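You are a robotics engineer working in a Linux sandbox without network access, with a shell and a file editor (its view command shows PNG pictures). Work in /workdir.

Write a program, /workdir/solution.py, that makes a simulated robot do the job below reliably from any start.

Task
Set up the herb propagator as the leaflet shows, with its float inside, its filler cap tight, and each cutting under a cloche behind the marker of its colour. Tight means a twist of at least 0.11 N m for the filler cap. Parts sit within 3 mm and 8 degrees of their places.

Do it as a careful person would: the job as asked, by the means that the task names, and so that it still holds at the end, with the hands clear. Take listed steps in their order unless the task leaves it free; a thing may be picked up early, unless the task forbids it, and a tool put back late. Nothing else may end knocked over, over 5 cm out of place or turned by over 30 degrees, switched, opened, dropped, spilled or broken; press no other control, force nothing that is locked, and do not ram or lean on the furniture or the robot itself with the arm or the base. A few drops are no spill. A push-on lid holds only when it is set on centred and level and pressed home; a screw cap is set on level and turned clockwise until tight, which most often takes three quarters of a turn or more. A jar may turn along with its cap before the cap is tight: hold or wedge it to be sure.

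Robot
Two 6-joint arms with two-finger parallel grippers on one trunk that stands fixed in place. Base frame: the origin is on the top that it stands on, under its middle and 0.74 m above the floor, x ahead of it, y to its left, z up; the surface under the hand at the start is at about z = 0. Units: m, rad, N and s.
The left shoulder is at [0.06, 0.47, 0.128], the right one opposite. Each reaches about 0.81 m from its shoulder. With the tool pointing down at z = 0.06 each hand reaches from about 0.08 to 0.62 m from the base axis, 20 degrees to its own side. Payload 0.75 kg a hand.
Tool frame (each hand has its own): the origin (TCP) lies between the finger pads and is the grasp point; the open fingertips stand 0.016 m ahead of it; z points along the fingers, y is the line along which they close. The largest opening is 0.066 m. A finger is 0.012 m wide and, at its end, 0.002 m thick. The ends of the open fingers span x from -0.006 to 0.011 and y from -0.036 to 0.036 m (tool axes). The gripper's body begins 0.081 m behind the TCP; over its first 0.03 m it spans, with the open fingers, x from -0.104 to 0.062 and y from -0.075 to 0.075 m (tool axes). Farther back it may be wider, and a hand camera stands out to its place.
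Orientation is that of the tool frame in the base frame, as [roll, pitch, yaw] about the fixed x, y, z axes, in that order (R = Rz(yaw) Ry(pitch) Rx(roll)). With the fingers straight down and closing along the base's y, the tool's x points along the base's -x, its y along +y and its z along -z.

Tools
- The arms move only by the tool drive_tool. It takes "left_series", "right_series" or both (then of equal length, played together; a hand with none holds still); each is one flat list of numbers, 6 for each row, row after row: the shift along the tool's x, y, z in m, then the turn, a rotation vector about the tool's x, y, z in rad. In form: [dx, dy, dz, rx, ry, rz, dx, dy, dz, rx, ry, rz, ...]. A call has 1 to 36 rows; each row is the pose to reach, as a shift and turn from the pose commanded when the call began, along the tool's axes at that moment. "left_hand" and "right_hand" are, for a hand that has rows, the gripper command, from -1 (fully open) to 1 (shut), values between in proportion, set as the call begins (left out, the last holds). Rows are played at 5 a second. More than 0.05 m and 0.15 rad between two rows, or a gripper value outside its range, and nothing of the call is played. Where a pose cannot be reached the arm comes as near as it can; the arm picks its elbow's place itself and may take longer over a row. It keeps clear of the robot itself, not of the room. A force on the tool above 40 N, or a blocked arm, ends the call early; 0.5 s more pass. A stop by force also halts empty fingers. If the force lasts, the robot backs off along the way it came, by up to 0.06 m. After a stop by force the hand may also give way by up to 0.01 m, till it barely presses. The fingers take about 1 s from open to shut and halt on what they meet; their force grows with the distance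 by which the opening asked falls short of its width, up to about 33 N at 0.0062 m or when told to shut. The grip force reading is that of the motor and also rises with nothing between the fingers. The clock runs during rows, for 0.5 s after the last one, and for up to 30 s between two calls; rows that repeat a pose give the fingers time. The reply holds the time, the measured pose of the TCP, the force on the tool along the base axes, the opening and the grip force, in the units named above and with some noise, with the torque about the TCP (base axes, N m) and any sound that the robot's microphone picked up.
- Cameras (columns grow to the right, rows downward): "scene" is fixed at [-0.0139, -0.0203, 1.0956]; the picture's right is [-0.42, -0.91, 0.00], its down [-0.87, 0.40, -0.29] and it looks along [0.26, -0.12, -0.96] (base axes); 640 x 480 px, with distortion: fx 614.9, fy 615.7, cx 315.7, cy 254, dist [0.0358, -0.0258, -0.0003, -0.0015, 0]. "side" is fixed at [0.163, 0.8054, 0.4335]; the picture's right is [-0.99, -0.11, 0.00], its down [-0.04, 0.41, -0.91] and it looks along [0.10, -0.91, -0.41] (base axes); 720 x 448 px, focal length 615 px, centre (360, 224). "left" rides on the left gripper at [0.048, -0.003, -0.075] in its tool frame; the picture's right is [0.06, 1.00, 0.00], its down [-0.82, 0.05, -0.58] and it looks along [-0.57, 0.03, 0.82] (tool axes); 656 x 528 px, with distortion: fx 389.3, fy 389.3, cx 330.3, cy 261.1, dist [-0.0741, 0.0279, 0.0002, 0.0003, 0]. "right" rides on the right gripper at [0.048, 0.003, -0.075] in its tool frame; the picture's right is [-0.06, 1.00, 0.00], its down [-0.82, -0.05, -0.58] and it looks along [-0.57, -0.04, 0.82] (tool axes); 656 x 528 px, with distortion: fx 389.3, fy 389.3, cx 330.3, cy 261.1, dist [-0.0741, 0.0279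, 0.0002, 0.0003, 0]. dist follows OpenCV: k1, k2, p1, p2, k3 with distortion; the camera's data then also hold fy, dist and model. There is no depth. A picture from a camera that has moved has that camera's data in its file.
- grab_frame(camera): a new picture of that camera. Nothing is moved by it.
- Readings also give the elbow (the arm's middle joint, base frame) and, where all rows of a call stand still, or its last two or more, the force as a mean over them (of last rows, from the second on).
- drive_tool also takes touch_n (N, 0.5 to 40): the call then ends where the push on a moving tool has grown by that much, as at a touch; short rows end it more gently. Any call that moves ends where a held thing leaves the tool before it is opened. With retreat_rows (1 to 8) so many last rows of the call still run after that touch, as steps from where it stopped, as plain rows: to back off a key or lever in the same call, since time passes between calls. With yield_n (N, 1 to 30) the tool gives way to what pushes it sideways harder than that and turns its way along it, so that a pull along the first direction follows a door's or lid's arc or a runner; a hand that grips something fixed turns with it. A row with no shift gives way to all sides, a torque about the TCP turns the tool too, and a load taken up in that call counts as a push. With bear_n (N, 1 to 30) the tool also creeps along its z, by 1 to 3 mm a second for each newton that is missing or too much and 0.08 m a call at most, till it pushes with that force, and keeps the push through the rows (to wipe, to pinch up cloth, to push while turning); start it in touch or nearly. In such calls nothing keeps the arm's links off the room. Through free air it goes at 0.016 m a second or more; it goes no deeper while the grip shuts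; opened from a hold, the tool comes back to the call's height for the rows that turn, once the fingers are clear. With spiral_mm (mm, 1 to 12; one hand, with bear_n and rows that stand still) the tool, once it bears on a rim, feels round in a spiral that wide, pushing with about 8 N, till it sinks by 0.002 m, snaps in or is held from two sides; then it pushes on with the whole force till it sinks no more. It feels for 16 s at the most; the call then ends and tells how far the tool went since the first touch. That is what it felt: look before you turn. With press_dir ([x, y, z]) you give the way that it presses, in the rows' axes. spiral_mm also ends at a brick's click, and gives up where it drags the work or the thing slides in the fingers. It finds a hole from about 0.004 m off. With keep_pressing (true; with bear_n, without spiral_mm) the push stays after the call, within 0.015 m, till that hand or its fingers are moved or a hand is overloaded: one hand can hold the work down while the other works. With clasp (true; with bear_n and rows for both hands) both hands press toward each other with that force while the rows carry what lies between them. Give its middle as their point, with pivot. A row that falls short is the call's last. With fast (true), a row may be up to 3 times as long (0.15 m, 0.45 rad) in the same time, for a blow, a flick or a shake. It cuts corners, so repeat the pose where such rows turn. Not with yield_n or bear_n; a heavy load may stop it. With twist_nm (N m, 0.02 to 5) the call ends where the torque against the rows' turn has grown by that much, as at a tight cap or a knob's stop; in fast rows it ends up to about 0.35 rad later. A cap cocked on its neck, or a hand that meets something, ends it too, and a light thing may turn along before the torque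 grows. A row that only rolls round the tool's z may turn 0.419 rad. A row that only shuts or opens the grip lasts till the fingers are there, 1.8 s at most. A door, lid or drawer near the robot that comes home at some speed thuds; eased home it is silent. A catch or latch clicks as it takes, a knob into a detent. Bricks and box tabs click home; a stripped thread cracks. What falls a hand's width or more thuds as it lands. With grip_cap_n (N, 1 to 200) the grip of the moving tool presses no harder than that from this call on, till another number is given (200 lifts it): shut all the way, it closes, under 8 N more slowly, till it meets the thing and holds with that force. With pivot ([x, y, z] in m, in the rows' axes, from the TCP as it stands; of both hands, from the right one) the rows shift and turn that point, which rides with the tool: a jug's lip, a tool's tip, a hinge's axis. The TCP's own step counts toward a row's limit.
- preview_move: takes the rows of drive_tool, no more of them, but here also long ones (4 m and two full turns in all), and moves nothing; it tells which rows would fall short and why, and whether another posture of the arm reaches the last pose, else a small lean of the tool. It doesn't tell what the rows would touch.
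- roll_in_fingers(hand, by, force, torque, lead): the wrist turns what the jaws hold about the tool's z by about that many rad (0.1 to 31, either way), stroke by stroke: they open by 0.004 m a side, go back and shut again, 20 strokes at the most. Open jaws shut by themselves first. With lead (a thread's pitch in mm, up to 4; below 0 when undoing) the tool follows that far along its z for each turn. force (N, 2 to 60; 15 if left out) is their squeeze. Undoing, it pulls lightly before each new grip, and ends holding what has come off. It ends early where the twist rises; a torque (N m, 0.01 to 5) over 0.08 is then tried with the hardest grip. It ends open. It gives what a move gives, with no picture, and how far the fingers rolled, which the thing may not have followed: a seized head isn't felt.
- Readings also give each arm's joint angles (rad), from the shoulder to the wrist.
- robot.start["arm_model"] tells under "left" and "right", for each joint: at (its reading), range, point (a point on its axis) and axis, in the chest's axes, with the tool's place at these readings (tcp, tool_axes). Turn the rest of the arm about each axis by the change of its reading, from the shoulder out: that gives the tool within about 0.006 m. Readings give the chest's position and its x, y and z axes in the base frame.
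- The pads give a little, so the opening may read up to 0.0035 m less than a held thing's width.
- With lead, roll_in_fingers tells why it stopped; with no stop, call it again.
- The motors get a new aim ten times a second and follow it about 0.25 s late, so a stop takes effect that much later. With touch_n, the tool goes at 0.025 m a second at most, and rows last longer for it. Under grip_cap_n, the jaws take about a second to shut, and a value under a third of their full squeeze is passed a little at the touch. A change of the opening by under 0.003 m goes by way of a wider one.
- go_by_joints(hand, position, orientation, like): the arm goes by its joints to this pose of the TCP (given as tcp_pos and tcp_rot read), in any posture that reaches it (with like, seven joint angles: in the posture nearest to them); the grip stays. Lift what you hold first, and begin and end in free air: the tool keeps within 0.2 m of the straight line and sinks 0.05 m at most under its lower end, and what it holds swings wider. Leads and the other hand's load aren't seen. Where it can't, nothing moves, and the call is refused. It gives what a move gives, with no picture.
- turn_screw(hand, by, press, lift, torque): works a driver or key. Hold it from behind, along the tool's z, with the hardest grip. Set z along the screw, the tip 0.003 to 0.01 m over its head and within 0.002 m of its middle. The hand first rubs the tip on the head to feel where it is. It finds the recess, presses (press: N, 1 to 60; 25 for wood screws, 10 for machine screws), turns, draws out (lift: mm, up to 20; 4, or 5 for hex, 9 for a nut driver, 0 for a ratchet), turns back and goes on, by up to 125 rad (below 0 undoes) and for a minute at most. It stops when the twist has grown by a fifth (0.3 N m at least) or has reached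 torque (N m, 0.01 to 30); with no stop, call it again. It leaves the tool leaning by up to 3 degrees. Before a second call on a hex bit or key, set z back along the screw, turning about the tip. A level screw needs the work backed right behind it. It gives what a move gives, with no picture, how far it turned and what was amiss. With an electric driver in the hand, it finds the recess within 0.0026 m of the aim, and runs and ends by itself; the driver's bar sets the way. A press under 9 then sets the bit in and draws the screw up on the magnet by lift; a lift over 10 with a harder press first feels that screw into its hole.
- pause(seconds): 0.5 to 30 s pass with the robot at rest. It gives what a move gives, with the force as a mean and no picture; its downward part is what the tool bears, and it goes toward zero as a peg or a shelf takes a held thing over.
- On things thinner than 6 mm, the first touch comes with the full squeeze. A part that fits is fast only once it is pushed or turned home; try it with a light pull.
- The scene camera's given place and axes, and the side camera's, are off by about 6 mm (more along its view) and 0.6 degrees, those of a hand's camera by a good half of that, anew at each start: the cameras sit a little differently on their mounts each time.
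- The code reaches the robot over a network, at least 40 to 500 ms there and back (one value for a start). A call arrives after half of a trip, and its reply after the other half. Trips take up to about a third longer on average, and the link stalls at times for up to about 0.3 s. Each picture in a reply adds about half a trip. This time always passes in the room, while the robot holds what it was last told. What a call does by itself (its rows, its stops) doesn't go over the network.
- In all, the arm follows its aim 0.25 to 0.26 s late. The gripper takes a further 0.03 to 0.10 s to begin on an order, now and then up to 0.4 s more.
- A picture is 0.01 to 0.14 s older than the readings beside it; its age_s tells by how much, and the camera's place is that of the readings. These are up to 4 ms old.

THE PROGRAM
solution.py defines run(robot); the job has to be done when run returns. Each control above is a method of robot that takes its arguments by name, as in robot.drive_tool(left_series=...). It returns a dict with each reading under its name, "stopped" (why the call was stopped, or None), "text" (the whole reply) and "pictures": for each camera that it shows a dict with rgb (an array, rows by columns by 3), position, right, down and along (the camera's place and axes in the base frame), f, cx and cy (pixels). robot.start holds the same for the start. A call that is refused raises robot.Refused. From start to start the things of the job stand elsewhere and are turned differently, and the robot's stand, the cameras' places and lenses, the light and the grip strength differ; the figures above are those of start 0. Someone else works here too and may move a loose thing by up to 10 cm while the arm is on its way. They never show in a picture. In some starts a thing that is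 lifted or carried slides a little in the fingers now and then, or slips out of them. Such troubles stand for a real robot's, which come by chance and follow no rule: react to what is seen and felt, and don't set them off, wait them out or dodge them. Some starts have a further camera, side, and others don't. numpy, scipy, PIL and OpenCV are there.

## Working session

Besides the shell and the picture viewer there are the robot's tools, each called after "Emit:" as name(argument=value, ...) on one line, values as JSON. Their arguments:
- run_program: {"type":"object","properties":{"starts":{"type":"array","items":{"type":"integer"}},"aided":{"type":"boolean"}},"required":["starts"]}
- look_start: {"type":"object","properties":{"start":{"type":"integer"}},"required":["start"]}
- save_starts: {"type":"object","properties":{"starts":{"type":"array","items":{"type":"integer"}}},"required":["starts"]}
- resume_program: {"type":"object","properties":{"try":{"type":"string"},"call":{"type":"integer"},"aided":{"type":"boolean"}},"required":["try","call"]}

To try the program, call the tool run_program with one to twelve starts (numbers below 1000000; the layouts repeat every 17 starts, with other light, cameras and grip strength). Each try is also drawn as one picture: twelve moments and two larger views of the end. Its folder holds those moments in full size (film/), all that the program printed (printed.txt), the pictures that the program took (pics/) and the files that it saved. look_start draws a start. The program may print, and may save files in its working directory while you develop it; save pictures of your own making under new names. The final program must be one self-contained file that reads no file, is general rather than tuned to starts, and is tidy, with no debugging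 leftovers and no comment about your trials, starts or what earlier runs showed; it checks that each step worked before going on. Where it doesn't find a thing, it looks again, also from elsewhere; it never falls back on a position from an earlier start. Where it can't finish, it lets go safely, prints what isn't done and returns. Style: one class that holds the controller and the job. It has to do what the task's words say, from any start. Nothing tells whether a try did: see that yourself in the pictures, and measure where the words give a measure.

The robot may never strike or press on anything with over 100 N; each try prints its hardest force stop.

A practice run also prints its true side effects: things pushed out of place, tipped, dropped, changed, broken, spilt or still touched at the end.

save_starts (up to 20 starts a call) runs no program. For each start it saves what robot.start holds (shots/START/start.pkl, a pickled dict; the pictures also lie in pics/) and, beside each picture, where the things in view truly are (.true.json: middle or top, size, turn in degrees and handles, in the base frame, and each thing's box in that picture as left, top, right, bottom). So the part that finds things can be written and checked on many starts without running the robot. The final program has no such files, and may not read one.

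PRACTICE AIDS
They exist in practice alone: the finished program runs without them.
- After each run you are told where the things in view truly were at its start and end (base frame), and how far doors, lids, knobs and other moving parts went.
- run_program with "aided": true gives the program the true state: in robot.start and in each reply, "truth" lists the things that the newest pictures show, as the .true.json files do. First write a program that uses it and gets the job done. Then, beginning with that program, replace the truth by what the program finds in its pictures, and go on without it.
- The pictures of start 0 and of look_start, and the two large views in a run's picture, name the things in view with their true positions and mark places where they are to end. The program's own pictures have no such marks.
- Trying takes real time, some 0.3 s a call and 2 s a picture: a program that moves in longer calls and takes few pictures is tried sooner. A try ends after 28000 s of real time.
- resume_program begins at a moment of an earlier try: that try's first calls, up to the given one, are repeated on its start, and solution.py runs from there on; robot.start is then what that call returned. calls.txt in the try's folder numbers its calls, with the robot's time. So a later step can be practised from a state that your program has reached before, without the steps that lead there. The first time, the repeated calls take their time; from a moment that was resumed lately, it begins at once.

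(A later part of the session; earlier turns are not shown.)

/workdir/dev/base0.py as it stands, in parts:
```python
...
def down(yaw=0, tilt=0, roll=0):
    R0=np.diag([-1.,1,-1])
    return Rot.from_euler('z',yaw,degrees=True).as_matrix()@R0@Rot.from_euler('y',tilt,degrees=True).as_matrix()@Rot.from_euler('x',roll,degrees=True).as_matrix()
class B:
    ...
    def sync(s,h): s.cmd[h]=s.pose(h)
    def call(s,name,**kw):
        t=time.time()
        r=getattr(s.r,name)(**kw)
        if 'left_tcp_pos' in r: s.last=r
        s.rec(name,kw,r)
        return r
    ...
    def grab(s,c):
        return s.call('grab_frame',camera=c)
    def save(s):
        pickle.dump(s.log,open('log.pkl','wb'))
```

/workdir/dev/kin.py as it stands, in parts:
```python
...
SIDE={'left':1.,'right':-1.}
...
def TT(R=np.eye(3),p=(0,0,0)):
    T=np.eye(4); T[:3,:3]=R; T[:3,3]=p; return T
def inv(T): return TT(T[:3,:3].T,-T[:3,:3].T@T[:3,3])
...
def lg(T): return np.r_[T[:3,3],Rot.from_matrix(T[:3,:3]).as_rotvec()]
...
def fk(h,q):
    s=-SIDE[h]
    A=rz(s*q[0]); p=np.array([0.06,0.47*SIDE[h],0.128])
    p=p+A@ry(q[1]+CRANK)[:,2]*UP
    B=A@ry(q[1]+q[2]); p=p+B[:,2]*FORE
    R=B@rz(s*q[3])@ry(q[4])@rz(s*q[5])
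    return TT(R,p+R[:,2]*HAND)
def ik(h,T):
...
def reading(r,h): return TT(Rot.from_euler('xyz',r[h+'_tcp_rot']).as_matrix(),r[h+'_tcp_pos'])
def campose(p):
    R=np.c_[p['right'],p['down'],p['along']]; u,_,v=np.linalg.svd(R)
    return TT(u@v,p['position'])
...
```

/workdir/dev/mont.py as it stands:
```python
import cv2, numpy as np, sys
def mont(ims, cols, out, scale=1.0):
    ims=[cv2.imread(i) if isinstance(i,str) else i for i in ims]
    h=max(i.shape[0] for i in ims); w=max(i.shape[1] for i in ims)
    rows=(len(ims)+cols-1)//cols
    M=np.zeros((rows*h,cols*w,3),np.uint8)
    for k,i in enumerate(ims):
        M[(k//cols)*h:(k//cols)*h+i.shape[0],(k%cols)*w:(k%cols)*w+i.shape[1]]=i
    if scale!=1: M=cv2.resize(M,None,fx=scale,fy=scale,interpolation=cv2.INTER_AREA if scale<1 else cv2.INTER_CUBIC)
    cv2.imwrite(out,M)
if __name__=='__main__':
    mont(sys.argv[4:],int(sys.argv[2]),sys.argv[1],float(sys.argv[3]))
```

```bash
cd /workdir && cat >> dev/base0.py <<'E'
sys.path.insert(0,'/workdir/dev')
from kin import *
def lookat(h,target,dist,yaw,tilt,row=150,roll=0):
    R=down(yaw,tilt,roll)
    a=np.radians(35)+np.arctan((row-261)/389.)
    d=R@np.array([-np.sin(a),0,np.cos(a)])
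    c=np.array(target)-d*dist
    return c-R@np.array([0.048,0,-0.075]),R
def ok(h,p,R):
    q=ik(h,TT(R,p))
    return q is not None and q[2]>0.35 and q[1]<1.2 and q[4]<2.17 and abs(q[5])<3.0 and abs(q[3])<2.8 and q[4]>0.3
def jmove(b,h,p,R,grip=None,hold=2):
    if not ok(h,p,R): print('skip',h,np.round(p,3)); return False
    q0=ik(h,TT(b.cmd[h][1],b.cmd[h][0])); q1=ik(h,TT(R,p))
    Ts=[fk(h,q0+(q1-q0)*t) for t in np.linspace(0,1,21)]
    e=np.array([lg(inv(x)@y) for x,y in zip(Ts,Ts[1:])])
    n=int(np.ceil(20*max(np.linalg.norm(e[:,:3],axis=1).max()/0.04,np.linalg.norm(e[:,3:],axis=1).max()/0.13,1e-3)))
    path=[fk(h,q0+(q1-q0)*(i+1)/n) for i in range(n)]; path+=[path[-1]]*hold
    while path:
        T0=TT(b.cmd[h][1],b.cmd[h][0]); part,path=path[:36],path[36:]
        a={h+'_series':[float(x) for T in part for x in lg(inv(T0)@T)]}
        if grip is not None: a[h+'_hand']=grip
        b.cmd[h]=(part[-1][:3,3],part[-1][:3,:3])
        r=b.call('drive_tool',**a)
        if r['stopped']: print('STOP',r['stopped']); b.sync(h); return False
    return True
E
cat > solution.py <<'E'
import sys; sys.path.insert(0,'/workdir/dev')
from base0 import *
def run(robot):
    b=B(robot)
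    T={t['name']:t for t in robot.start['truth']}
    rng=np.random.default_rng(0)
    jmove(b,'right',[0.3,-0.55,0.25],down(0))
    jmove(b,'left',[0.3,0.55,0.25],down(0)); b.grab('scene')
    for h,name,N in(('left','pot deck',24),('left','stoneware trough',10),('right','stoneware trough',20)):
        n=0
        while n<N:
            p,R=lookat(h,np.array(T[name]['centre'])+np.r_[rng.uniform(-.03,.03,2),0],rng.uniform(.2,.36),rng.uniform(-180,180),rng.uniform(-10,35),rng.uniform(100,180),rng.uniform(-15,15))
            if not ok(h,p,R) or p[2]<0.14 or p[0]>0.42: continue
            jmove(b,h,p,R); b.grab(h); n+=1
        jmove(b,h,[0.3,0.45*SIDE[h],0.25],down(0))
    for h in SIDE:
        jmove(b,h,[0.3,0.55*SIDE[h],0.15],down(0,20))
        for g in(-1,-0.5,0,0.5,1):
            jmove(b,h,*b.cmd[h],grip=g,hold=4); b.grab(h)
    b.save()
E
```

```text
(no output)
```

Emit:
run_program(starts=[0,6], aided=true)

```text
start 0: the program ran to its end; ended at 338 s after 144 calls; force stops 0; side effects: none; picture: runs/004_start0/film.png
truly, at the start (base frame, m): stoneware trough middle [0.263, -0.031, 0.031], turned 24.0 degrees; level float middle [0.231, 0.315, 0.048], turned -89.0 degrees; pot deck middle [0.408, 0.234, 0.034], turned -89.0 degrees; net pot middle [0.137, -0.251, 0.021], turned -92.0 degrees; basil cutting middle [0.335, -0.42, 0.047], turned -90.0 degrees; basil marker middle [0.245, -0.34, 0.034], turned -90.0 degrees; cloche middle [0.263, 0.243, 0.051], turned -89.0 degrees; net pot middle [0.463, -0.318, 0.032], turned 117.0 degrees; sage cutting middle [0.335, -0.26, 0.047], turned -90.0 degrees; sage marker middle [0.245, -0.415, 0.034], turned -90.0 degrees; cloche middle [0.225, 0.15, 0.051], turned -89.0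 degrees; net pot middle [0.215, -0.514, 0.021], turned -4.0 degrees; oregano cutting middle [0.279, -0.3, 0.026], turned 57.0 degrees; oregano marker middle [0.245, -0.265, 0.034], turned -90.0 degrees; cloche middle [0.313, 0.157, 0.051], turned -89.0 degrees; filler cap middle [0.291, 0.317, 0.016], turned -89.0 degrees
truly, at the end (base frame, m): stoneware trough middle [0.263, -0.031, 0.031], turned 24.0 degrees; level float middle [0.231, 0.315, 0.048], turned -89.0 degrees; pot deck middle [0.408, 0.234, 0.034], turned -89.0 degrees; net pot middle [0.137, -0.251, 0.021], turned -92.0 degrees; basil cutting middle [0.335, -0.42, 0.047], turned -90.0 degrees; basil marker middle [0.245, -0.34, 0.034], turned -90.0 degrees; cloche middle [0.263, 0.243, 0.051], turned -89.0 degrees; net pot middle [0.463, -0.318, 0.032], turned 117.0 degrees; sage cutting middle [0.335, -0.26, 0.047], turned -90.0 degrees; sage marker middle [0.245, -0.415, 0.034], turned -90.0 degrees; cloche middle [0.225, 0.15, 0.051], turned -89.0 degrees; net pot middle [0.215, -0.514, 0.021], turned -4.0 degrees; oregano cutting middle [0.279, -0.3, 0.026], turned 57.0 degrees; oregano marker middle [0.245, -0.265, 0.034], turned -90.0 degrees; cloche middle [0.313, 0.157, 0.051], turned -89.0 degrees; filler cap middle [0.291, 0.317, 0.016], turned -89.0 degrees

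start 6: the program ran to its end; ended at 316 s after 143 calls; force stops 0; side effects: none; picture: runs/004_start6/film.png
truly, at the start (base frame, m): stoneware trough middle [0.261, 0.05, 0.031], turned 112.0 degrees; level float middle [0.221, 0.418, 0.048], turned -89.0 degrees; pot deck middle [0.398, 0.335, 0.034], turned -89.0 degrees; net pot middle [0.2, -0.438, 0.024], turned 113.0 degrees; basil cutting middle [0.335, -0.32, 0.047], turned -90.0 degrees; basil marker middle [0.245, -0.24, 0.034], turned -90.0 degrees; cloche middle [0.252, 0.345, 0.051], turned -89.0 degrees; net pot middle [0.549, -0.253, 0.024], turned -29.0 degrees; sage cutting middle [0.335, -0.16, 0.047], turned -90.0 degrees; sage marker middle [0.245, -0.315, 0.034], turned -90.0 degrees; cloche middle [0.214, 0.252, 0.051], turned -89.0 degrees; net pot middle [0.42, -0.231, 0.032], turned -149.0 degrees; oregano cutting middle [0.335, -0.239, 0.047], turned -90.0 degrees; oregano marker middle [0.245, -0.165, 0.034], turned -90.0 degrees; cloche middle [0.302, 0.259, 0.051], turned -89.0 degrees; filler cap middle [0.281, 0.419, 0.016], turned -89.0 degrees
truly, at the end (base frame, m): stoneware trough middle [0.261, 0.05, 0.031], turned 112.0 degrees; level float middle [0.221, 0.418, 0.048], turned -89.0 degrees; pot deck middle [0.398, 0.335, 0.034], turned -89.0 degrees; net pot middle [0.2, -0.438, 0.024], turned 113.0 degrees; basil cutting middle [0.335, -0.32, 0.047], turned -90.0 degrees; basil marker middle [0.245, -0.24, 0.034], turned -90.0 degrees; cloche middle [0.252, 0.345, 0.051], turned -89.0 degrees; net pot middle [0.549, -0.253, 0.024], turned -29.0 degrees; sage cutting middle [0.335, -0.16, 0.047], turned -90.0 degrees; sage marker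 middle [0.245, -0.315, 0.034], turned -90.0 degrees; cloche middle [0.214, 0.252, 0.051], turned -89.0 degrees; net pot middle [0.42, -0.231, 0.032], turned -149.0 degrees; oregano cutting middle [0.335, -0.239, 0.047], turned -90.0 degrees; oregano marker middle [0.245, -0.165, 0.034], turned -90.0 degrees; cloche middle [0.302, 0.259, 0.051], turned -89.0 degrees; filler cap middle [0.281, 0.419, 0.016], turned -89.0 degrees
```

```bash
cd /workdir; ls -l --time-style=full-iso runs/*/solution.py runs/*/log.pkl
```

```text
-rw-r--r-- 1 agent agent 12239105 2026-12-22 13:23:34.947112927 +0000 runs/003_start0/log.pkl
-rw-r--r-- 1 agent agent     2682 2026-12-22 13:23:21.538468181 +0000 runs/003_start0/solution.py
-rw-r--r-- 1 agent agent 72044486 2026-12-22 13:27:53.931123851 +0000 runs/004_start0/log.pkl
-rw-r--r-- 1 agent agent      955 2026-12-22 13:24:57.099238971 +0000 runs/004_start0/solution.py
-rw-r--r-- 1 agent agent 72032205 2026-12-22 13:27:44.343123446 +0000 runs/004_start6/log.pkl
-rw-r--r-- 1 agent agent      955 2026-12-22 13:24:56.755191065 +0000 runs/004_start6/solution.py
```

```bash
cd /workdir && cat > dev/util.py <<'E'
import sys,pickle,cv2,numpy as np,glob
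sys.path.insert(0,'/workdir/dev')
from kin import *
from mont import mont
np.set_printoptions(precision=4,suppress=True,linewidth=170)
def frames(run):
    L=pickle.load(open(f'/workdir/runs/{run}/log.pkl','rb')); out=[]; last=None
    for e in L:
        r=e['r']
        if 'left_tcp_pos' in r: last=r
        if e['name']=='grab_frame':
            c=e['kw']['camera']; out.append(dict(cam=c,pic=r['pictures'][c],r=last,truth=r.get('truth'),cmd=e['cmd']))
    return out
def bgr(f): return f['pic']['rgb'][:,:,::-1].copy()
E
python3 -c "
import sys; sys.path.insert(0,'dev')
from util import *
F=frames('004_start0')
mont([bgr(F[k]) for k in (1,2,3,26,27,36,37,57,59)],3,'tmp/m1.jpg',0.8)"
```

```text
(no output)
```

View /workdir/tmp/m1.jpg

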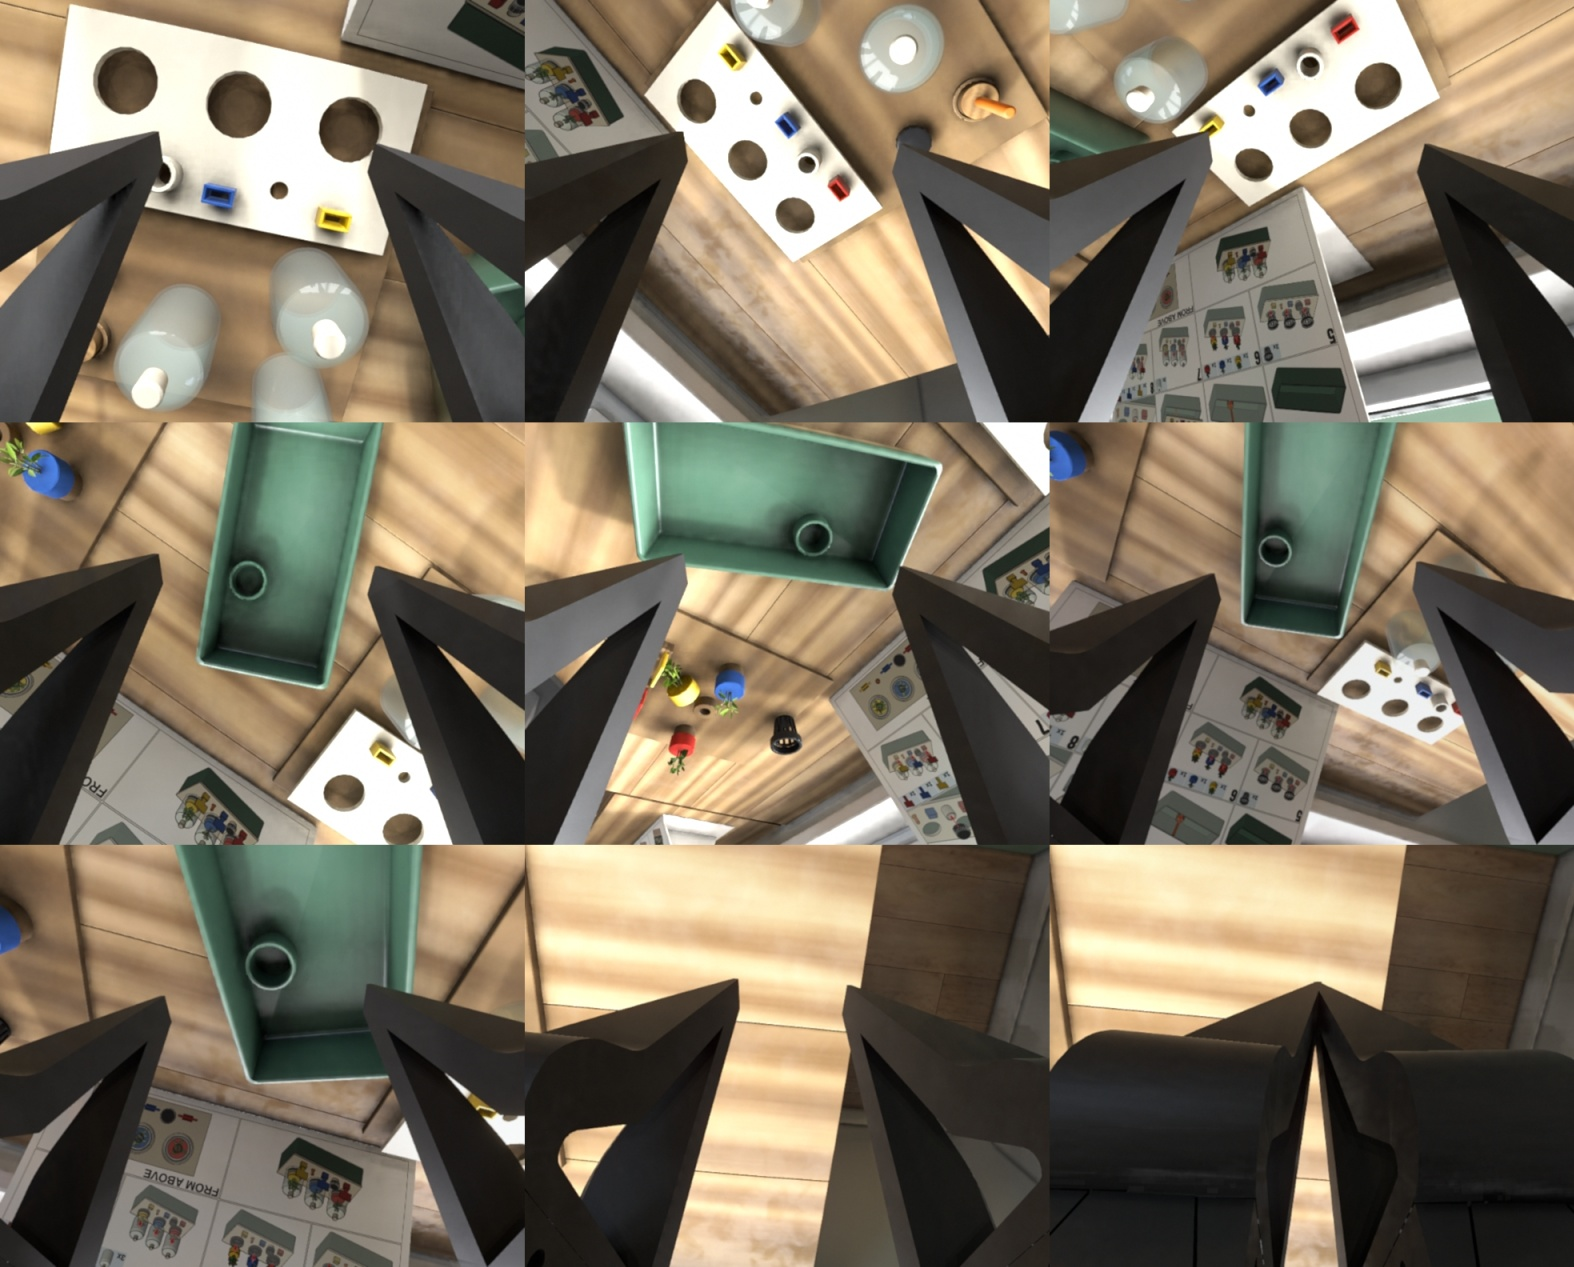

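```bash
cd /workdir && cat > dev/m1.py <<'E'
from util import *
F=frames('004_start0')
f=F[2]; K,D=KD(f['pic'])
uv=np.array([(718-525,1),(645-525,91),(794-525,260),(881-525,208)])/0.8
P=np.array([[.118,-.059,0],[.118,.059,0],[-.118,.059,0],[-.118,-.059,0]])
_,r,t=cv2.solvePnP(P,uv,K,D,flags=cv2.SOLVEPNP_IPPE)
print(r.ravel(),t.ravel())
T=campose(f['pic'])@ex(np.r_[t.ravel(),r.ravel()]); print(T)
out=[]
for z in (0,0.016):
    X,Y=np.meshgrid(np.arange(-130,130,.25),np.arange(70,-70,-.25))
    m=cv2.projectPoints(np.c_[X.ravel(),Y.ravel(),X.ravel()*0+z*1000]/1000,r,t,K,D)[0].reshape(X.shape+(2,)).astype(np.float32)
    im=cv2.remap(bgr(f),m,None,cv2.INTER_CUBIC)
    for x in range(-130,130,10): cv2.line(im,((x+130)*4,0),((x+130)*4,560),(255,0,0) if x%50 else (0,0,255),1)
    for y in range(-70,70,10): cv2.line(im,(0,(70-y)*4),(1040,(70-y)*4),(255,0,0) if y%50 else (0,0,255),1)
    out.append(im)
mont(out,1,'/workdir/tmp/m1.jpg')
E
python3 dev/m1.py
```

```text
[ 1.3226 -2.6676 -0.8707] [-0.0281 -0.0588  0.3047]
[[-0.0442  0.9971  0.0612  0.4057]
 [-0.999  -0.0445  0.0028  0.2326]
 [ 0.0055 -0.061   0.9981  0.03  ]
 [ 0.      0.      0.      1.    ]]
```

View /workdir/tmp/m1.jpg

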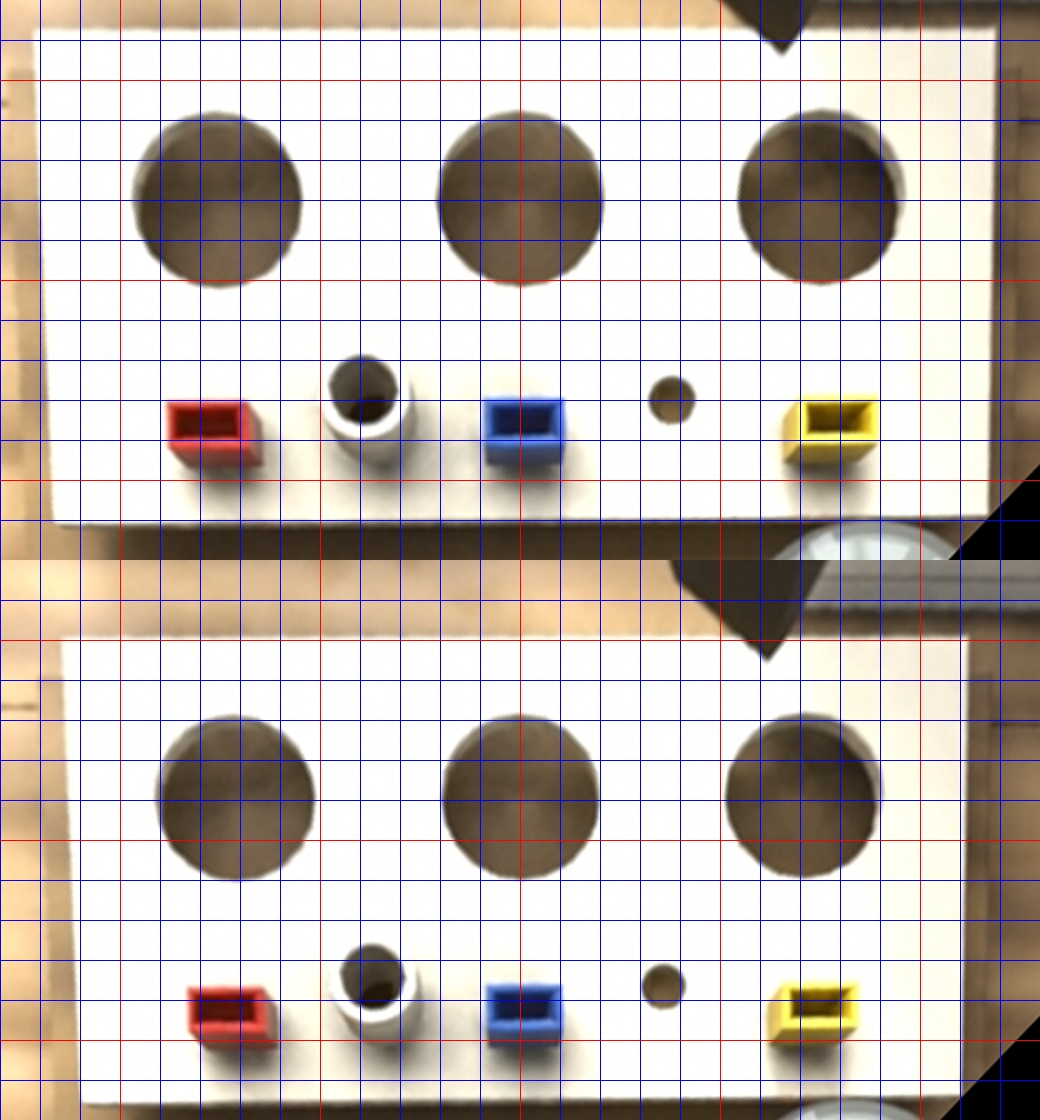

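```bash
cd /workdir && cat > dev/geo.py <<'E'
from util import *
from scipy.spatial import ConvexHull
def unit(v): return v/np.maximum(np.linalg.norm(v,axis=-1,keepdims=True),1e-12)
def app(T,P): return P@T[:3,:3].T+T[:3,3]
def circle(c,r,n):
    a=(np.arange(n)+.5)*2*np.pi/n; u=np.c_[np.cos(a),np.sin(a),0*a]
    return np.asarray(c)+r*u, np.c_[-u[:,1],u[:,0],0*a]
def line(a,b,n):
    s=(np.arange(n)[:,None]+.5)/n
    return a+(b-a)*s, np.tile(unit(b-a),(n,1))
class Block:
    def __init__(s,lo,hi,paint,bores=(),n=5,corners=None):
        s.c=np.array([[x,y,z] for x in(lo[0],hi[0]) for y in(lo[1],hi[1]) for z in(lo[2],hi[2])],float)/1000 if corners is None else np.array(corners,float)/1000
        s.paint=paint; s.bores=np.array(bores,float).reshape(-1,3)/1000
        s.eq=np.unique(np.round(ConvexHull(s.c).equations,9),axis=0)
        E=[line(s.c[i],s.c[i|b],n) for i in range(8) for b in(1,2,4) if not i&b]
        E+=[circle((x,y,s.c[:,2].max()),r,32 if r>.01 else 12) for x,y,r in s.bores]
        s.P=np.vstack([e[0] for e in E]); s.T=np.vstack([e[1] for e in E])
    def outline(s,eye): return s.P,s.T
    def hit(s,o,d):
        den=d@s.eq[:,:3].T; den[np.abs(den)<1e-12]=1e-12
        t=-(s.eq[:,:3]@o+s.eq[:,3])/den
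        a=np.where(den<0,t,0).max(1); b=np.where(den>0,t,9).min(1)
        ok=a<b
        for x,y,r in s.bores:
            ok&=(np.hypot(o[0]+d[:,0]*a-x,o[1]+d[:,1]*a-y)>r)|(np.hypot(o[0]+d[:,0]*b-x,o[1]+d[:,1]*b-y)>r)
        return np.where(ok,a,np.inf)
class Lathe:
    def __init__(s,prof,paint,at=(0,0),n=32,m=6):
        s.p=np.array(prof,float)/1000; s.paint=paint; s.at=np.r_[at,0]/1000; s.m=m
        E=[circle(s.at+[0,0,z],r,n) for r,z in s.p if r>0]
        s.P=np.vstack([e[0] for e in E]); s.T=np.vstack([e[1] for e in E])
    def outline(s,eye):
        e=eye-s.at; rho=max(np.hypot(e[0],e[1]),1e-6); az=np.arctan2(e[1],e[0]); P=[s.P];T=[s.T]
        for (r0,z0),(r1,z1) in zip(s.p,s.p[1:]):
            if z0==z1: continue
            c=np.clip((r0+(r1-r0)*(e[2]-z0)/(z1-z0))/rho,-1,1)
            for a in(az+np.arccos(c),az-np.arccos(c)):
                u=np.array([np.cos(a),np.sin(a),0])
                p,t=line(s.at+r0*u+[0,0,z0],s.at+r1*u+[0,0,z1],s.m); P.append(p);T.append(t)
        return np.vstack(P),np.vstack(T)
    def hit(s,o,d):
        o=o-s.at; best=np.full(len(d),np.inf)
        dd=d[:,0]**2+d[:,1]**2; od=d[:,:2]@o[:2]; oo=o[:2]@o[:2]
        with np.errstate(all='ignore'):
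            for (r0,z0),(r1,z1) in zip(s.p,s.p[1:]):
                if z0==z1:
                    t=(z0-o[2])/d[:,2]; r=np.sqrt(oo+2*od*t+dd*t*t)
                    best=np.where((t>0)&(t<best)&((r-r0)*(r-r1)<=0),t,best); continue
                k=(r1-r0)/(z1-z0); m=r0+k*(o[2]-z0)
                A=dd-(k*d[:,2])**2; B=od-m*k*d[:,2]; root=np.sqrt(B*B-A*(oo-m*m))
                for t in((-B-root)/A,(-B+root)/A):
                    z=o[2]+t*d[:,2]
                    best=np.where((t>0)&(t<best)&((z-z0)*(z-z1)<=0),t,best)
        return best
def ramp(x,a,b): return np.clip((x-a)/(b-a),0,1)
def likeness(c,paint):
    r,g,b=c[...,0],c[...,1],c[...,2]; v=c.max(-1)+8
    if paint=='white': return c.min(-1)/255*ramp(c.min(-1)/v,0.35,0.8)
    if paint=='red': return ramp((r-g)/v,0.3,0.6)*ramp((g-b)/v,0.3,0.15)
    if paint=='blue': return ramp((b-r)/v,0.1,0.45)
    if paint=='yellow': return ramp((1.5*g-b-0.5*r)/v,0.25,0.5)
    if paint=='green': return ramp((g-r)/v,-0.02,0.15)
    if paint=='orange': return ramp((r-b)/v,0.55,0.75)
    if paint=='black': return ramp(np.log(r+8),np.log(200),np.log(40))*ramp((r-b)/v,0.6,0.2)
    if paint=='bright': return np.log(v)/1.5
    if paint=='glass': return ramp((r-b)/v,0.45,0.1)
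    return 0*r
class View:
    def __init__(s,pic):
        s.K,s.D=KD(pic); s.rgb=pic['rgb'].astype(np.float32); s.pose=campose(pic); s.h,s.w=s.rgb.shape[:2]
        s.sm=cv2.GaussianBlur(s.rgb,(0,0),0.7)
    def px(s,xy):
        x,y=xy[...,0],xy[...,1]; r=np.minimum(x*x+y*y,2.); k1,k2,p1,p2,k3=s.D; g=1+r*(k1+r*(k2+r*k3))
        return np.stack([(x*g+2*p1*x*y+p2*(r+2*x*x))*s.K[0,0]+s.K[0,2],(y*g+p1*(r+2*y*y)+2*p2*x*y)*s.K[1,1]+s.K[1,2]],-1)-PIX0
    def proj(s,Pc): return s.px(Pc[...,:2]/np.maximum(Pc[...,2:],1e-3))
    def sample(s,uv): return cv2.remap(s.sm,uv.astype(np.float32),None,cv2.INTER_LINEAR,borderMode=cv2.BORDER_REPLICATE)
PIX0=0.5
def cast(scene,xy):
    d=np.c_[xy,np.ones(len(xy))]; best=np.full(len(d),np.inf); paint=np.full(len(d),'',dtype='U8'); who=np.full(len(d),-1)
    for k,(solids,T) in enumerate(scene):
        o=inv(T)[:3,3]; dl=d@T[:3,:3]
        for so in solids:
            t=so.hit(o,dl); m=t<best; best[m]=t[m]; paint[m]=so.paint; who[m]=k
    return best,paint,who
def outline(solids,T):
    eye=inv(T)[:3,3]; O=[so.outline(eye) for so in solids]
    return np.vstack([o[0] for o in O]),np.vstack([o[1] for o in O])
def edges(v,solids,T,others=()):
    P,Tn=outline(solids,T); Pc=app(T,P); z=np.maximum(Pc[:,2:],1e-3); xy=Pc[:,:2]/z
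    tc=Tn@T[:3,:3].T; t=tc[:,:2]-xy*tc[:,2:]; L=np.linalg.norm(t,axis=1); n=unit(t[:,::-1]*[1,-1]); uv=v.px(xy)
    i=np.flatnonzero((Pc[:,2]>.02)&(uv[:,0]>3)&(uv[:,1]>3)&(uv[:,0]<v.w-4)&(uv[:,1]<v.h-4)&(L>.25))
    e=n[i]*0.2/v.K[0,0]; m=len(i)
    d,p,w=cast([(solids,T)]+list(others),np.r_[xy[i]-e,xy[i]+e])
    ok=(p[:m]!=p[m:])&(np.minimum(d[:m],d[m:])>Pc[i,2]-0.004)
    i=i[ok]
    return i,P[i],xy[i],n[i],p[:m][ok],p[m:][ok]
def search(v,xy,n,pa,pb,reach,mask=None):
    f=v.K[0,0]; s=np.arange(-reach-3,reach+4.)
    uv=v.px(xy[:,None]+n[:,None]*s[None,:,None]/f); c=v.sample(uv)
    A=np.zeros(c.shape[:2])
    for p in set(pa)|set(pb):
        w=(pa==p)*1.-(pb==p); m=w!=0; A[m]+=w[m,None]*likeness(c[m],p)
    g=np.linalg.norm(c[:,2:]-c[:,:-2],axis=2)[:,1:-1]
    mid=g[:,1:-1]; peak=(mid>=g[:,:-2])&(mid>g[:,2:])&(mid>4)
    con=(A[:,:-6]+A[:,1:-5]-A[:,5:-1]-A[:,6:])/2
    sc=np.where(peak&(con>0.08),np.minimum(con,.6)*np.minimum(mid,60)**.5*np.exp(-.5*(s[3:-3]/(0.7*reach+.5))**2),0)
    k=sc.argmax(1); r=np.arange(len(k)); a,b,cc=g[r,k],g[r,k+1],g[r,k+2]
    off=s[3:-3][k]+.5*(a-cc)/np.minimum(a-2*b+cc,-1e-6)
    ok=sc[r,k]>0
    if mask is not None:
        q=np.clip(np.round(uv[r,k+3]).astype(int),0,[v.w-1,v.h-1]); ok&=~mask[q[:,1],q[:,0]]
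    return off,ok
def fit(v,solids,T,others=(),reaches=(24,16,10,6,4,3,3),sig=(.02,.02,.02,.1,.1,.1),mask=None):
    T0=T.copy(); W=np.diag(1/np.array(sig)**2); f=v.K[0,0]
    for reach in reaches:
        i,P,xy,n,pa,pb=edges(v,solids,T,others)
        if len(i)<6: return T,0,None
        off,ok=search(v,xy,n,pa,pb,reach,mask); tgt=(xy*n).sum(1)+off/f
        for it in range(5):
            Pc=app(T,P); x=Pc[:,:2]/Pc[:,2:]; res=(tgt-(x*n).sum(1))*f
            G=(np.c_[n,-(x*n).sum(1)]/Pc[:,2:]*f)@T[:3,:3]; J=np.c_[G,np.cross(P,G)]
            sc=max(reach/5,.6)*(2 if it<2 else 1); w=ok/(1+(res/sc)**2)**2/sc**2/4
            H=J.T@(J*w[:,None])+W
            T=T@ex(np.linalg.solve(H,J.T@(w*res)-W@lg(inv(T0)@T)))
    good=ok&(np.abs(res)<1.5)
    return T,good.mean(),dict(i=i,n=n,tgt=tgt,ok=ok,good=good,res=res,xy=x,H=H)
def draw(v,info,im=None,S=2):
    if im is None: im=cv2.resize(v.rgb[:,:,::-1].astype(np.uint8),None,fx=S,fy=S,interpolation=cv2.INTER_CUBIC)
    if info:
        for p,g in zip(v.px(info['xy']),info['good']):
            cv2.circle(im,tuple(np.round(((p+.5)*S-.5)*8).astype(int)),8,(0,255,0) if g else (255,0,255),-1,cv2.LINE_AA,3)
    return im
def bundle(make,dims,free,views,poses,others=None,rounds=(6,4,3,3),sig=None,masks=None):
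    dims=dict(dims); poses=list(poses); P0=[T.copy() for T in poses]; nd=len(free)
    for reach in rounds:
        solids=make(dims); alt=[make({**dims,k:dims[k]+.01}) for k in free]
        N=nd+6*len(views); H=np.eye(N)*1e-6; H[:nd,:nd]+=np.eye(nd)*1.; g=np.zeros(N); allres=[]; infos=[]
        for j,(v,T) in enumerate(zip(views,poses)):
            f=v.K[0,0]; i,P,xy,n,pa,pb=edges(v,solids,T,others[j] if others else ())
            res,ok=search(v,xy,n,pa,pb,reach,masks[j] if masks else None); Pc=app(T,P)
            G=(np.c_[n,-(xy*n).sum(1)]/Pc[:,2:]*f)@T[:3,:3]
            J=np.c_[np.array([((outline(a,T)[0][i]-P)*G).sum(1)/.01 for a in alt]).reshape(nd,-1).T,G,np.cross(P,G)]
            sc=max(reach/3,1.); w=ok/(1+(res/sc)**2)**2; idx=np.r_[:nd,nd+6*j:nd+6*j+6]
            H[np.ix_(idx,idx)]+=J.T@(J*w[:,None]); g[idx]+=J.T@(w*res); allres+=list(res[ok])
            W=1/np.array(sig if sig is not None else [.05]*3+[.3]*3)**2; H[idx[nd:],idx[nd:]]+=W; g[idx[nd:]]-=W*lg(inv(P0[j])@T)
            infos.append(dict(xy=xy,good=ok&(abs(res)<1.5)))
        x=np.linalg.solve(H,g)
        for k,d in zip(free,x): dims[k]+=d
        poses=[T@ex(x[nd+6*j:nd+6*j+6]) for j,T in enumerate(poses)]
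    print('med res %.2f n %d'%(np.median(np.abs(allres)),len(allres)),{k:round(float(dims[k]),2) for k in free})
    return dims,poses,infos
E
cat > dev/m2.py <<'E'
from geo import *
def deck(d):
    B=[(k*d['px'],d['hy'],d['hr']) for k in(-1,0,1)]+[(d['fx'],d['fy'],d['fr'])]
    S=[Block((-118-d['bl'],-59-d['bl'],-.01),(118+d['bl'],59+d['bl'],0),'white',B,n=24)]
    for k,c in zip((-1,0,1),('red','blue','yellow')):
        S.append(Block((k*d['px']-d['sw'],d['sy']-d['sd'],0),(k*d['px']+d['sw'],d['sy']+d['sd'],d['sh']),c))
    S.append(Lathe([(d['nr'],0),(d['nr'],d['nh']),(d['ni'],d['nh'])],'white',(d['nx'],d['ny']),n=16))
    S.append(Lathe([(d['ni'],d['nh']),(0,d['nh'])],'other',(d['nx'],d['ny']),n=16))
    return S
dims=dict(px=75,hy=20,hr=21,fx=37.5,fy=-31,fr=6,sw=10,sd=5,sy=-40,sh=14,nr=11,ni=8,nh=20,nx=-37.5,ny=-34,bl=0)
def tpose(t,z=None): return TT(rz(np.radians(t['yaw'])),np.r_[t['centre'][:2],t['foot_top_z'][0] if z is None else z])
if __name__=='__main__':
    V=[];P=[];FF=[]
    for run in('004_start0','004_start6'):
        F=frames(run); T={t['name']:t for t in F[0]['truth']}
        for f in F[1:25]:
            v=View(f['pic']); T0=inv(v.pose)@tpose(T['pot deck'],.028); best=(None,0,None)
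            for dx,dy in[(0,0),(.04,0),(-.04,0),(0,.04),(0,-.04)]:
                r=fit(v,deck(dims),TT(rx(dx)@ry(dy))@T0)
                if r[1]>best[1]: best=r
            f['run']=run; f['deck']=tpose(T['pot deck'],.028)
            V.append(v);P.append(best[0]);FF.append(f)
    dims,P,I=bundle(deck,dims,[k for k in dims if k!='nr'],V,P,rounds=(6,4,3,3,3))
    out=[]
    for f,v,T,i in zip(FF,V,P,I):
        C=f['deck']@inv(T); R=reading(f['r'],'left'); tool=C@inv(v.pose)@R
        print('%.2f'%i['good'].mean(),np.round(q6(f['r']['left_joint angles']),2),np.round((tool[:3,3]-R[:3,3])*1000,1),np.round(np.degrees(Rot.from_matrix(tool[:3,:3]@R[:3,:3].T).as_rotvec()),1),np.round(np.degrees(lg(inv(R)@tool)[3:]),1))
        out.append(dict(run=f['run'],q=q6(f['r']['left_joint angles']),T=T,cam=v.pose,R=R,deck=f['deck'],good=i['good'].mean()))
    pickle.dump(out,open('/workdir/tmp/deckposes.pkl','wb'))
    mont([draw(V[k],I[k]) for k in(0,30)],2,'/workdir/tmp/m1.jpg',.7)
E
python3 dev/m2.py
```

```text
med res 0.11 n 18121 {'px': 74.94, 'hy': 19.06, 'hr': 20.96, 'fx': 37.48, 'fy': -29.87, 'fr': 5.86, 'sw': 9.58, 'sd': 5.55, 'sy': -40.19, 'sh': 15.69, 'ni': 7.88, 'nh': 20.15, 'nx': -37.52, 'ny': -33.74, 'bl': 0.09}
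0.78 [ 0.86  0.08  1.8  -0.47  1.08 -1.98] [-4.6 -3.3 -4.7] [-1.9 -1.   2.2] [-0.8  0.6 -2.9]
0.98 [ 0.59 -0.21  1.8   0.2   1.35  1.3 ] [ 3.5 -0.2 -2.4] [-0.8  0.6  2.8] [ 0.6  0.3 -2.9]
0.90 [ 0.51 -0.08  1.6   0.04  1.54 -0.18] [ 2.8 -4.8 -2.6] [-0.4 -0.2  2.8] [-0.1 -0.5 -2.8]
0.92 [ 0.5  -0.09  1.85  0.05  1.13 -2.34] [-3.7 -3.4 -3.1] [-0.9 -0.4  2.8] [-0.6  0.7 -2.8]
0.94 [ 1.09  0.32  1.22 -0.56  1.81 -0.94] [-3.1 -4.9 -6.1] [-1.6 -1.6  2. ] [-0.7 -0.4 -2.9]
0.94 [ 0.63  0.04  1.57 -0.13  1.35 -2.77] [-4.3 -1.3 -3.7] [-1.2 -0.8  2.6] [-0.3  1.  -2.8]
1.00 [0.48 0.01 1.62 0.12 1.29 2.09] [ 0.   1.4 -3.3] [-1.1 -0.1  2.8] [ 0.6  0.7 -2.8]
0.82 [ 1.16  0.07  1.51 -0.62  1.51 -2.  ] [-4.7 -2.9 -5.1] [-2.2 -0.9  1.9] [-0.7  0.4 -2.9]
0.97 [ 0.8   0.31  1.24 -0.44  1.77 -0.96] [-2.2 -5.3 -6.1] [-0.9 -1.9  2.3] [-0.8 -0.3 -2.9]
0.95 [ 0.64 -0.3   1.76 -0.14  1.24 -2.28] [-3.5 -3.6 -3.2] [-1.7 -0.3  2.4] [-0.6  0.6 -2.8]
0.90 [ 0.6  -0.17  1.82  0.04  1.19 -2.78] [-3.8 -1.7 -3.5] [-1.2 -0.2  2.7] [-0.4  0.9 -2.8]
0.96 [ 0.5  -0.14  1.61 -0.09  1.41 -1.75] [-2.4 -5.1 -3.2] [-1.1 -0.6  2.7] [-0.8  0.2 -2.8]
0.96 [ 1.1   0.09  1.36 -0.51  1.77 -1.34] [-3.5 -4.9 -4.9] [-1.7 -1.2  2.2] [-0.7 -0.1 -2.9]
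0.98 [ 0.8   0.07  1.27 -0.12  1.65  2.51] [-1.   1.4 -3.3] [-1.4 -0.4  2.7] [ 0.3  0.9 -2.9]
0.96 [ 0.56  0.17  1.26 -0.13  1.75 -1.54] [-3.3 -5.3 -4.4] [-0.3 -1.2  2.7] [-0.9  0.3 -2.9]
0.89 [ 0.8   0.    1.63 -0.06  1.43  0.95] [ 2.8 -2.9 -2.3] [-0.8 -0.1  2.8] [ 0.6 -0.  -2.8]
0.96 [ 0.56 -0.01  1.34  0.12  1.77  1.15] [ 3.5 -1.1 -3.1] [-0.4  0.2  2.9] [ 0.5  0.1 -2.9]
0.98 [ 0.82  0.08  1.71 -0.21  1.25  2.28] [-0.1  0.6 -2.5] [-1.5 -0.5  2.7] [ 0.4  0.8 -2.9]
0.99 [ 0.83  0.4   0.89 -0.32  1.95 -1.81] [-5.3 -3.9 -5.4] [-0.9 -1.6  2.4] [-0.9  0.4 -2.9]
0.85 [ 0.84 -0.11  1.98 -0.45  1.04 -2.31] [-4.5 -2.3 -4.2] [-2.  -0.9  2.2] [-0.6  0.8 -2.9]
0.97 [ 0.94 -0.14  1.64 -0.45  1.45 -1.81] [-4.3 -4.2 -4.3] [-1.9 -0.9  2.2] [-0.8  0.3 -2.9]
0.84 [ 0.65 -0.14  1.86 -0.1   0.98 -2.48] [-4.  -2.6 -3.3] [-1.7 -0.2  2.5] [-0.5  0.8 -2.9]
0.97 [ 0.81  0.18  1.15 -0.21  1.61  2.96] [-3.1  0.3 -3.9] [-1.6 -0.6  2.5] [ 0.1  1.  -2.9]
0.88 [ 0.58  0.08  1.71 -0.02  1.24 -0.09] [ 1.4 -5.3 -2.5] [-0.5 -0.5  2.8] [-0.2 -0.7 -2.8]
0.77 [ 0.65 -0.17  2.08 -0.44  0.95 -2.15] [ 5.5 -0.9 -4.2] [ 1.9 -0.8  0.6] [1.8 1.  0.3]
0.97 [ 0.64  0.33  0.97 -0.12  2.06  0.84] [ 1.8  3.3 -3.9] [ 1.8 -0.8  1.5] [-1.5 -0.8 -1.8]
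0.98 [ 0.26 -0.39  1.95  0.25  1.44  0.99] [ 0.6  2.2 -8.1] [1.8 0.6 0.8] [-1.6 -0.9 -0.8]
0.84 [ 0.22 -0.23  1.77  0.06  1.55 -0.48] [ 2.9  3.  -6.4] [1.9 0.8 1. ] [-1.   1.8 -0.9]
0.90 [ 0.2  -0.23  2.    0.13  1.16 -2.66] [ 2.  -1.2 -6.8] [2.2 0.6 0.6] [ 2.4  0.2 -0.2]
0.95 [ 0.97 -0.    1.66 -0.57  1.65 -0.97] [ 8.3  1.4 -1. ] [ 1.5 -1.5  1. ] [-0.3  2.2 -1. ]
1.00 [ 0.2  -0.14  1.79  0.19  1.31  1.8 ] [-0.7  0.1 -7.6] [1.8 0.3 0.8] [-0.1 -2.  -0.5]
0.85 [ 1.05 -0.23  1.85 -0.61  1.41 -2.07] [ 8.  -1.4 -2.1] [ 1.4 -1.5  1.1] [ 1.9  1.3 -0.4]
0.97 [ 0.64  0.05  1.61 -0.45  1.6  -1.06] [ 6.1  2.3 -1.9] [ 2.1 -0.9  1.1] [-0.1  2.3 -1. ]
0.98 [ 0.27 -0.48  1.9   0.03  1.25 -2.66] [ 4.3 -1.2 -6.7] [2.  0.5 1.2] [ 2.3  0.1 -0.3]
0.99 [ 0.23 -0.04  1.71  0.31  1.34  2.16] [-1.5 -0.6 -7.9] [2.  0.3 0.7] [ 0.7 -1.9 -0.6]
0.97 [ 0.18 -0.26  1.74 -0.    1.39 -2.06] [ 3.9 -0.2 -5.8] [2.1 0.7 1.1] [ 2.   1.4 -0.6]
0.98 [ 0.48  0.09  1.28 -0.12  1.71 -2.62] [ 2.3 -0.  -5.5] [ 2.3 -0.5  1.4] [ 2.4  0.6 -1.2]
0.97 [ 0.97 -0.21  1.7  -0.5   1.67 -1.44] [ 8.3  0.1 -2.1] [ 1.7 -1.3  1.4] [ 0.9  2.2 -1. ]
0.99 [ 0.58 -0.19  1.56 -0.08  1.59  2.31] [ 2.2  1.4 -6.5] [ 1.8 -0.7  1.4] [ 1.1 -1.9 -1. ]
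0.99 [ 0.07 -0.2   1.64  0.3   1.39  2.71] [ 0.7 -2.4 -7.9] [1.9 0.8 1.1] [ 1.7 -1.5 -0.7]
0.95 [ 0.34 -0.02  1.5  -0.13  1.66 -1.76] [ 3.7  1.  -5.1] [2.4 0.1 1.2] [ 1.5  2.  -1.1]
0.89 [ 0.56 -0.23  1.88 -0.04  1.4   0.71] [ 3.   4.  -5.9] [ 1.7 -0.2  0.8] [-1.7 -0.5 -0.6]
0.97 [ 0.28 -0.2   1.54  0.13  1.77  0.87] [ 2.   2.1 -6.1] [1.9 0.6 1.4] [-1.8 -0.6 -1.5]
0.98 [ 0.61 -0.15  1.99 -0.18  1.18  2.08] [ 2.1  2.1 -5.4] [ 1.7 -0.8  0.6] [ 0.5 -1.9 -0.2]
0.99 [ 0.62  0.19  1.38 -0.34  1.7  -1.49] [ 5.1  1.6 -3.3] [ 2.3 -0.8  1.2] [ 0.9  2.3 -1.2]
0.96 [ 0.67  0.11  1.35 -0.32  1.76 -1.92] [ 4.4  0.9 -4.1] [ 2.2 -1.   1.3] [ 1.6  1.9 -1.3]
0.96 [ 0.57 -0.36  2.21 -0.36  0.94 -2.59] [ 4.3 -0.6 -5. ] [ 1.8 -0.8  0.6] [2.  0.4 0.2]
0.96 [ 0.72 -0.41  1.88 -0.39  1.39 -2.02] [ 6.5 -0.6 -3.5] [ 1.9 -0.8  1.3] [ 1.9  1.5 -0.4]
```

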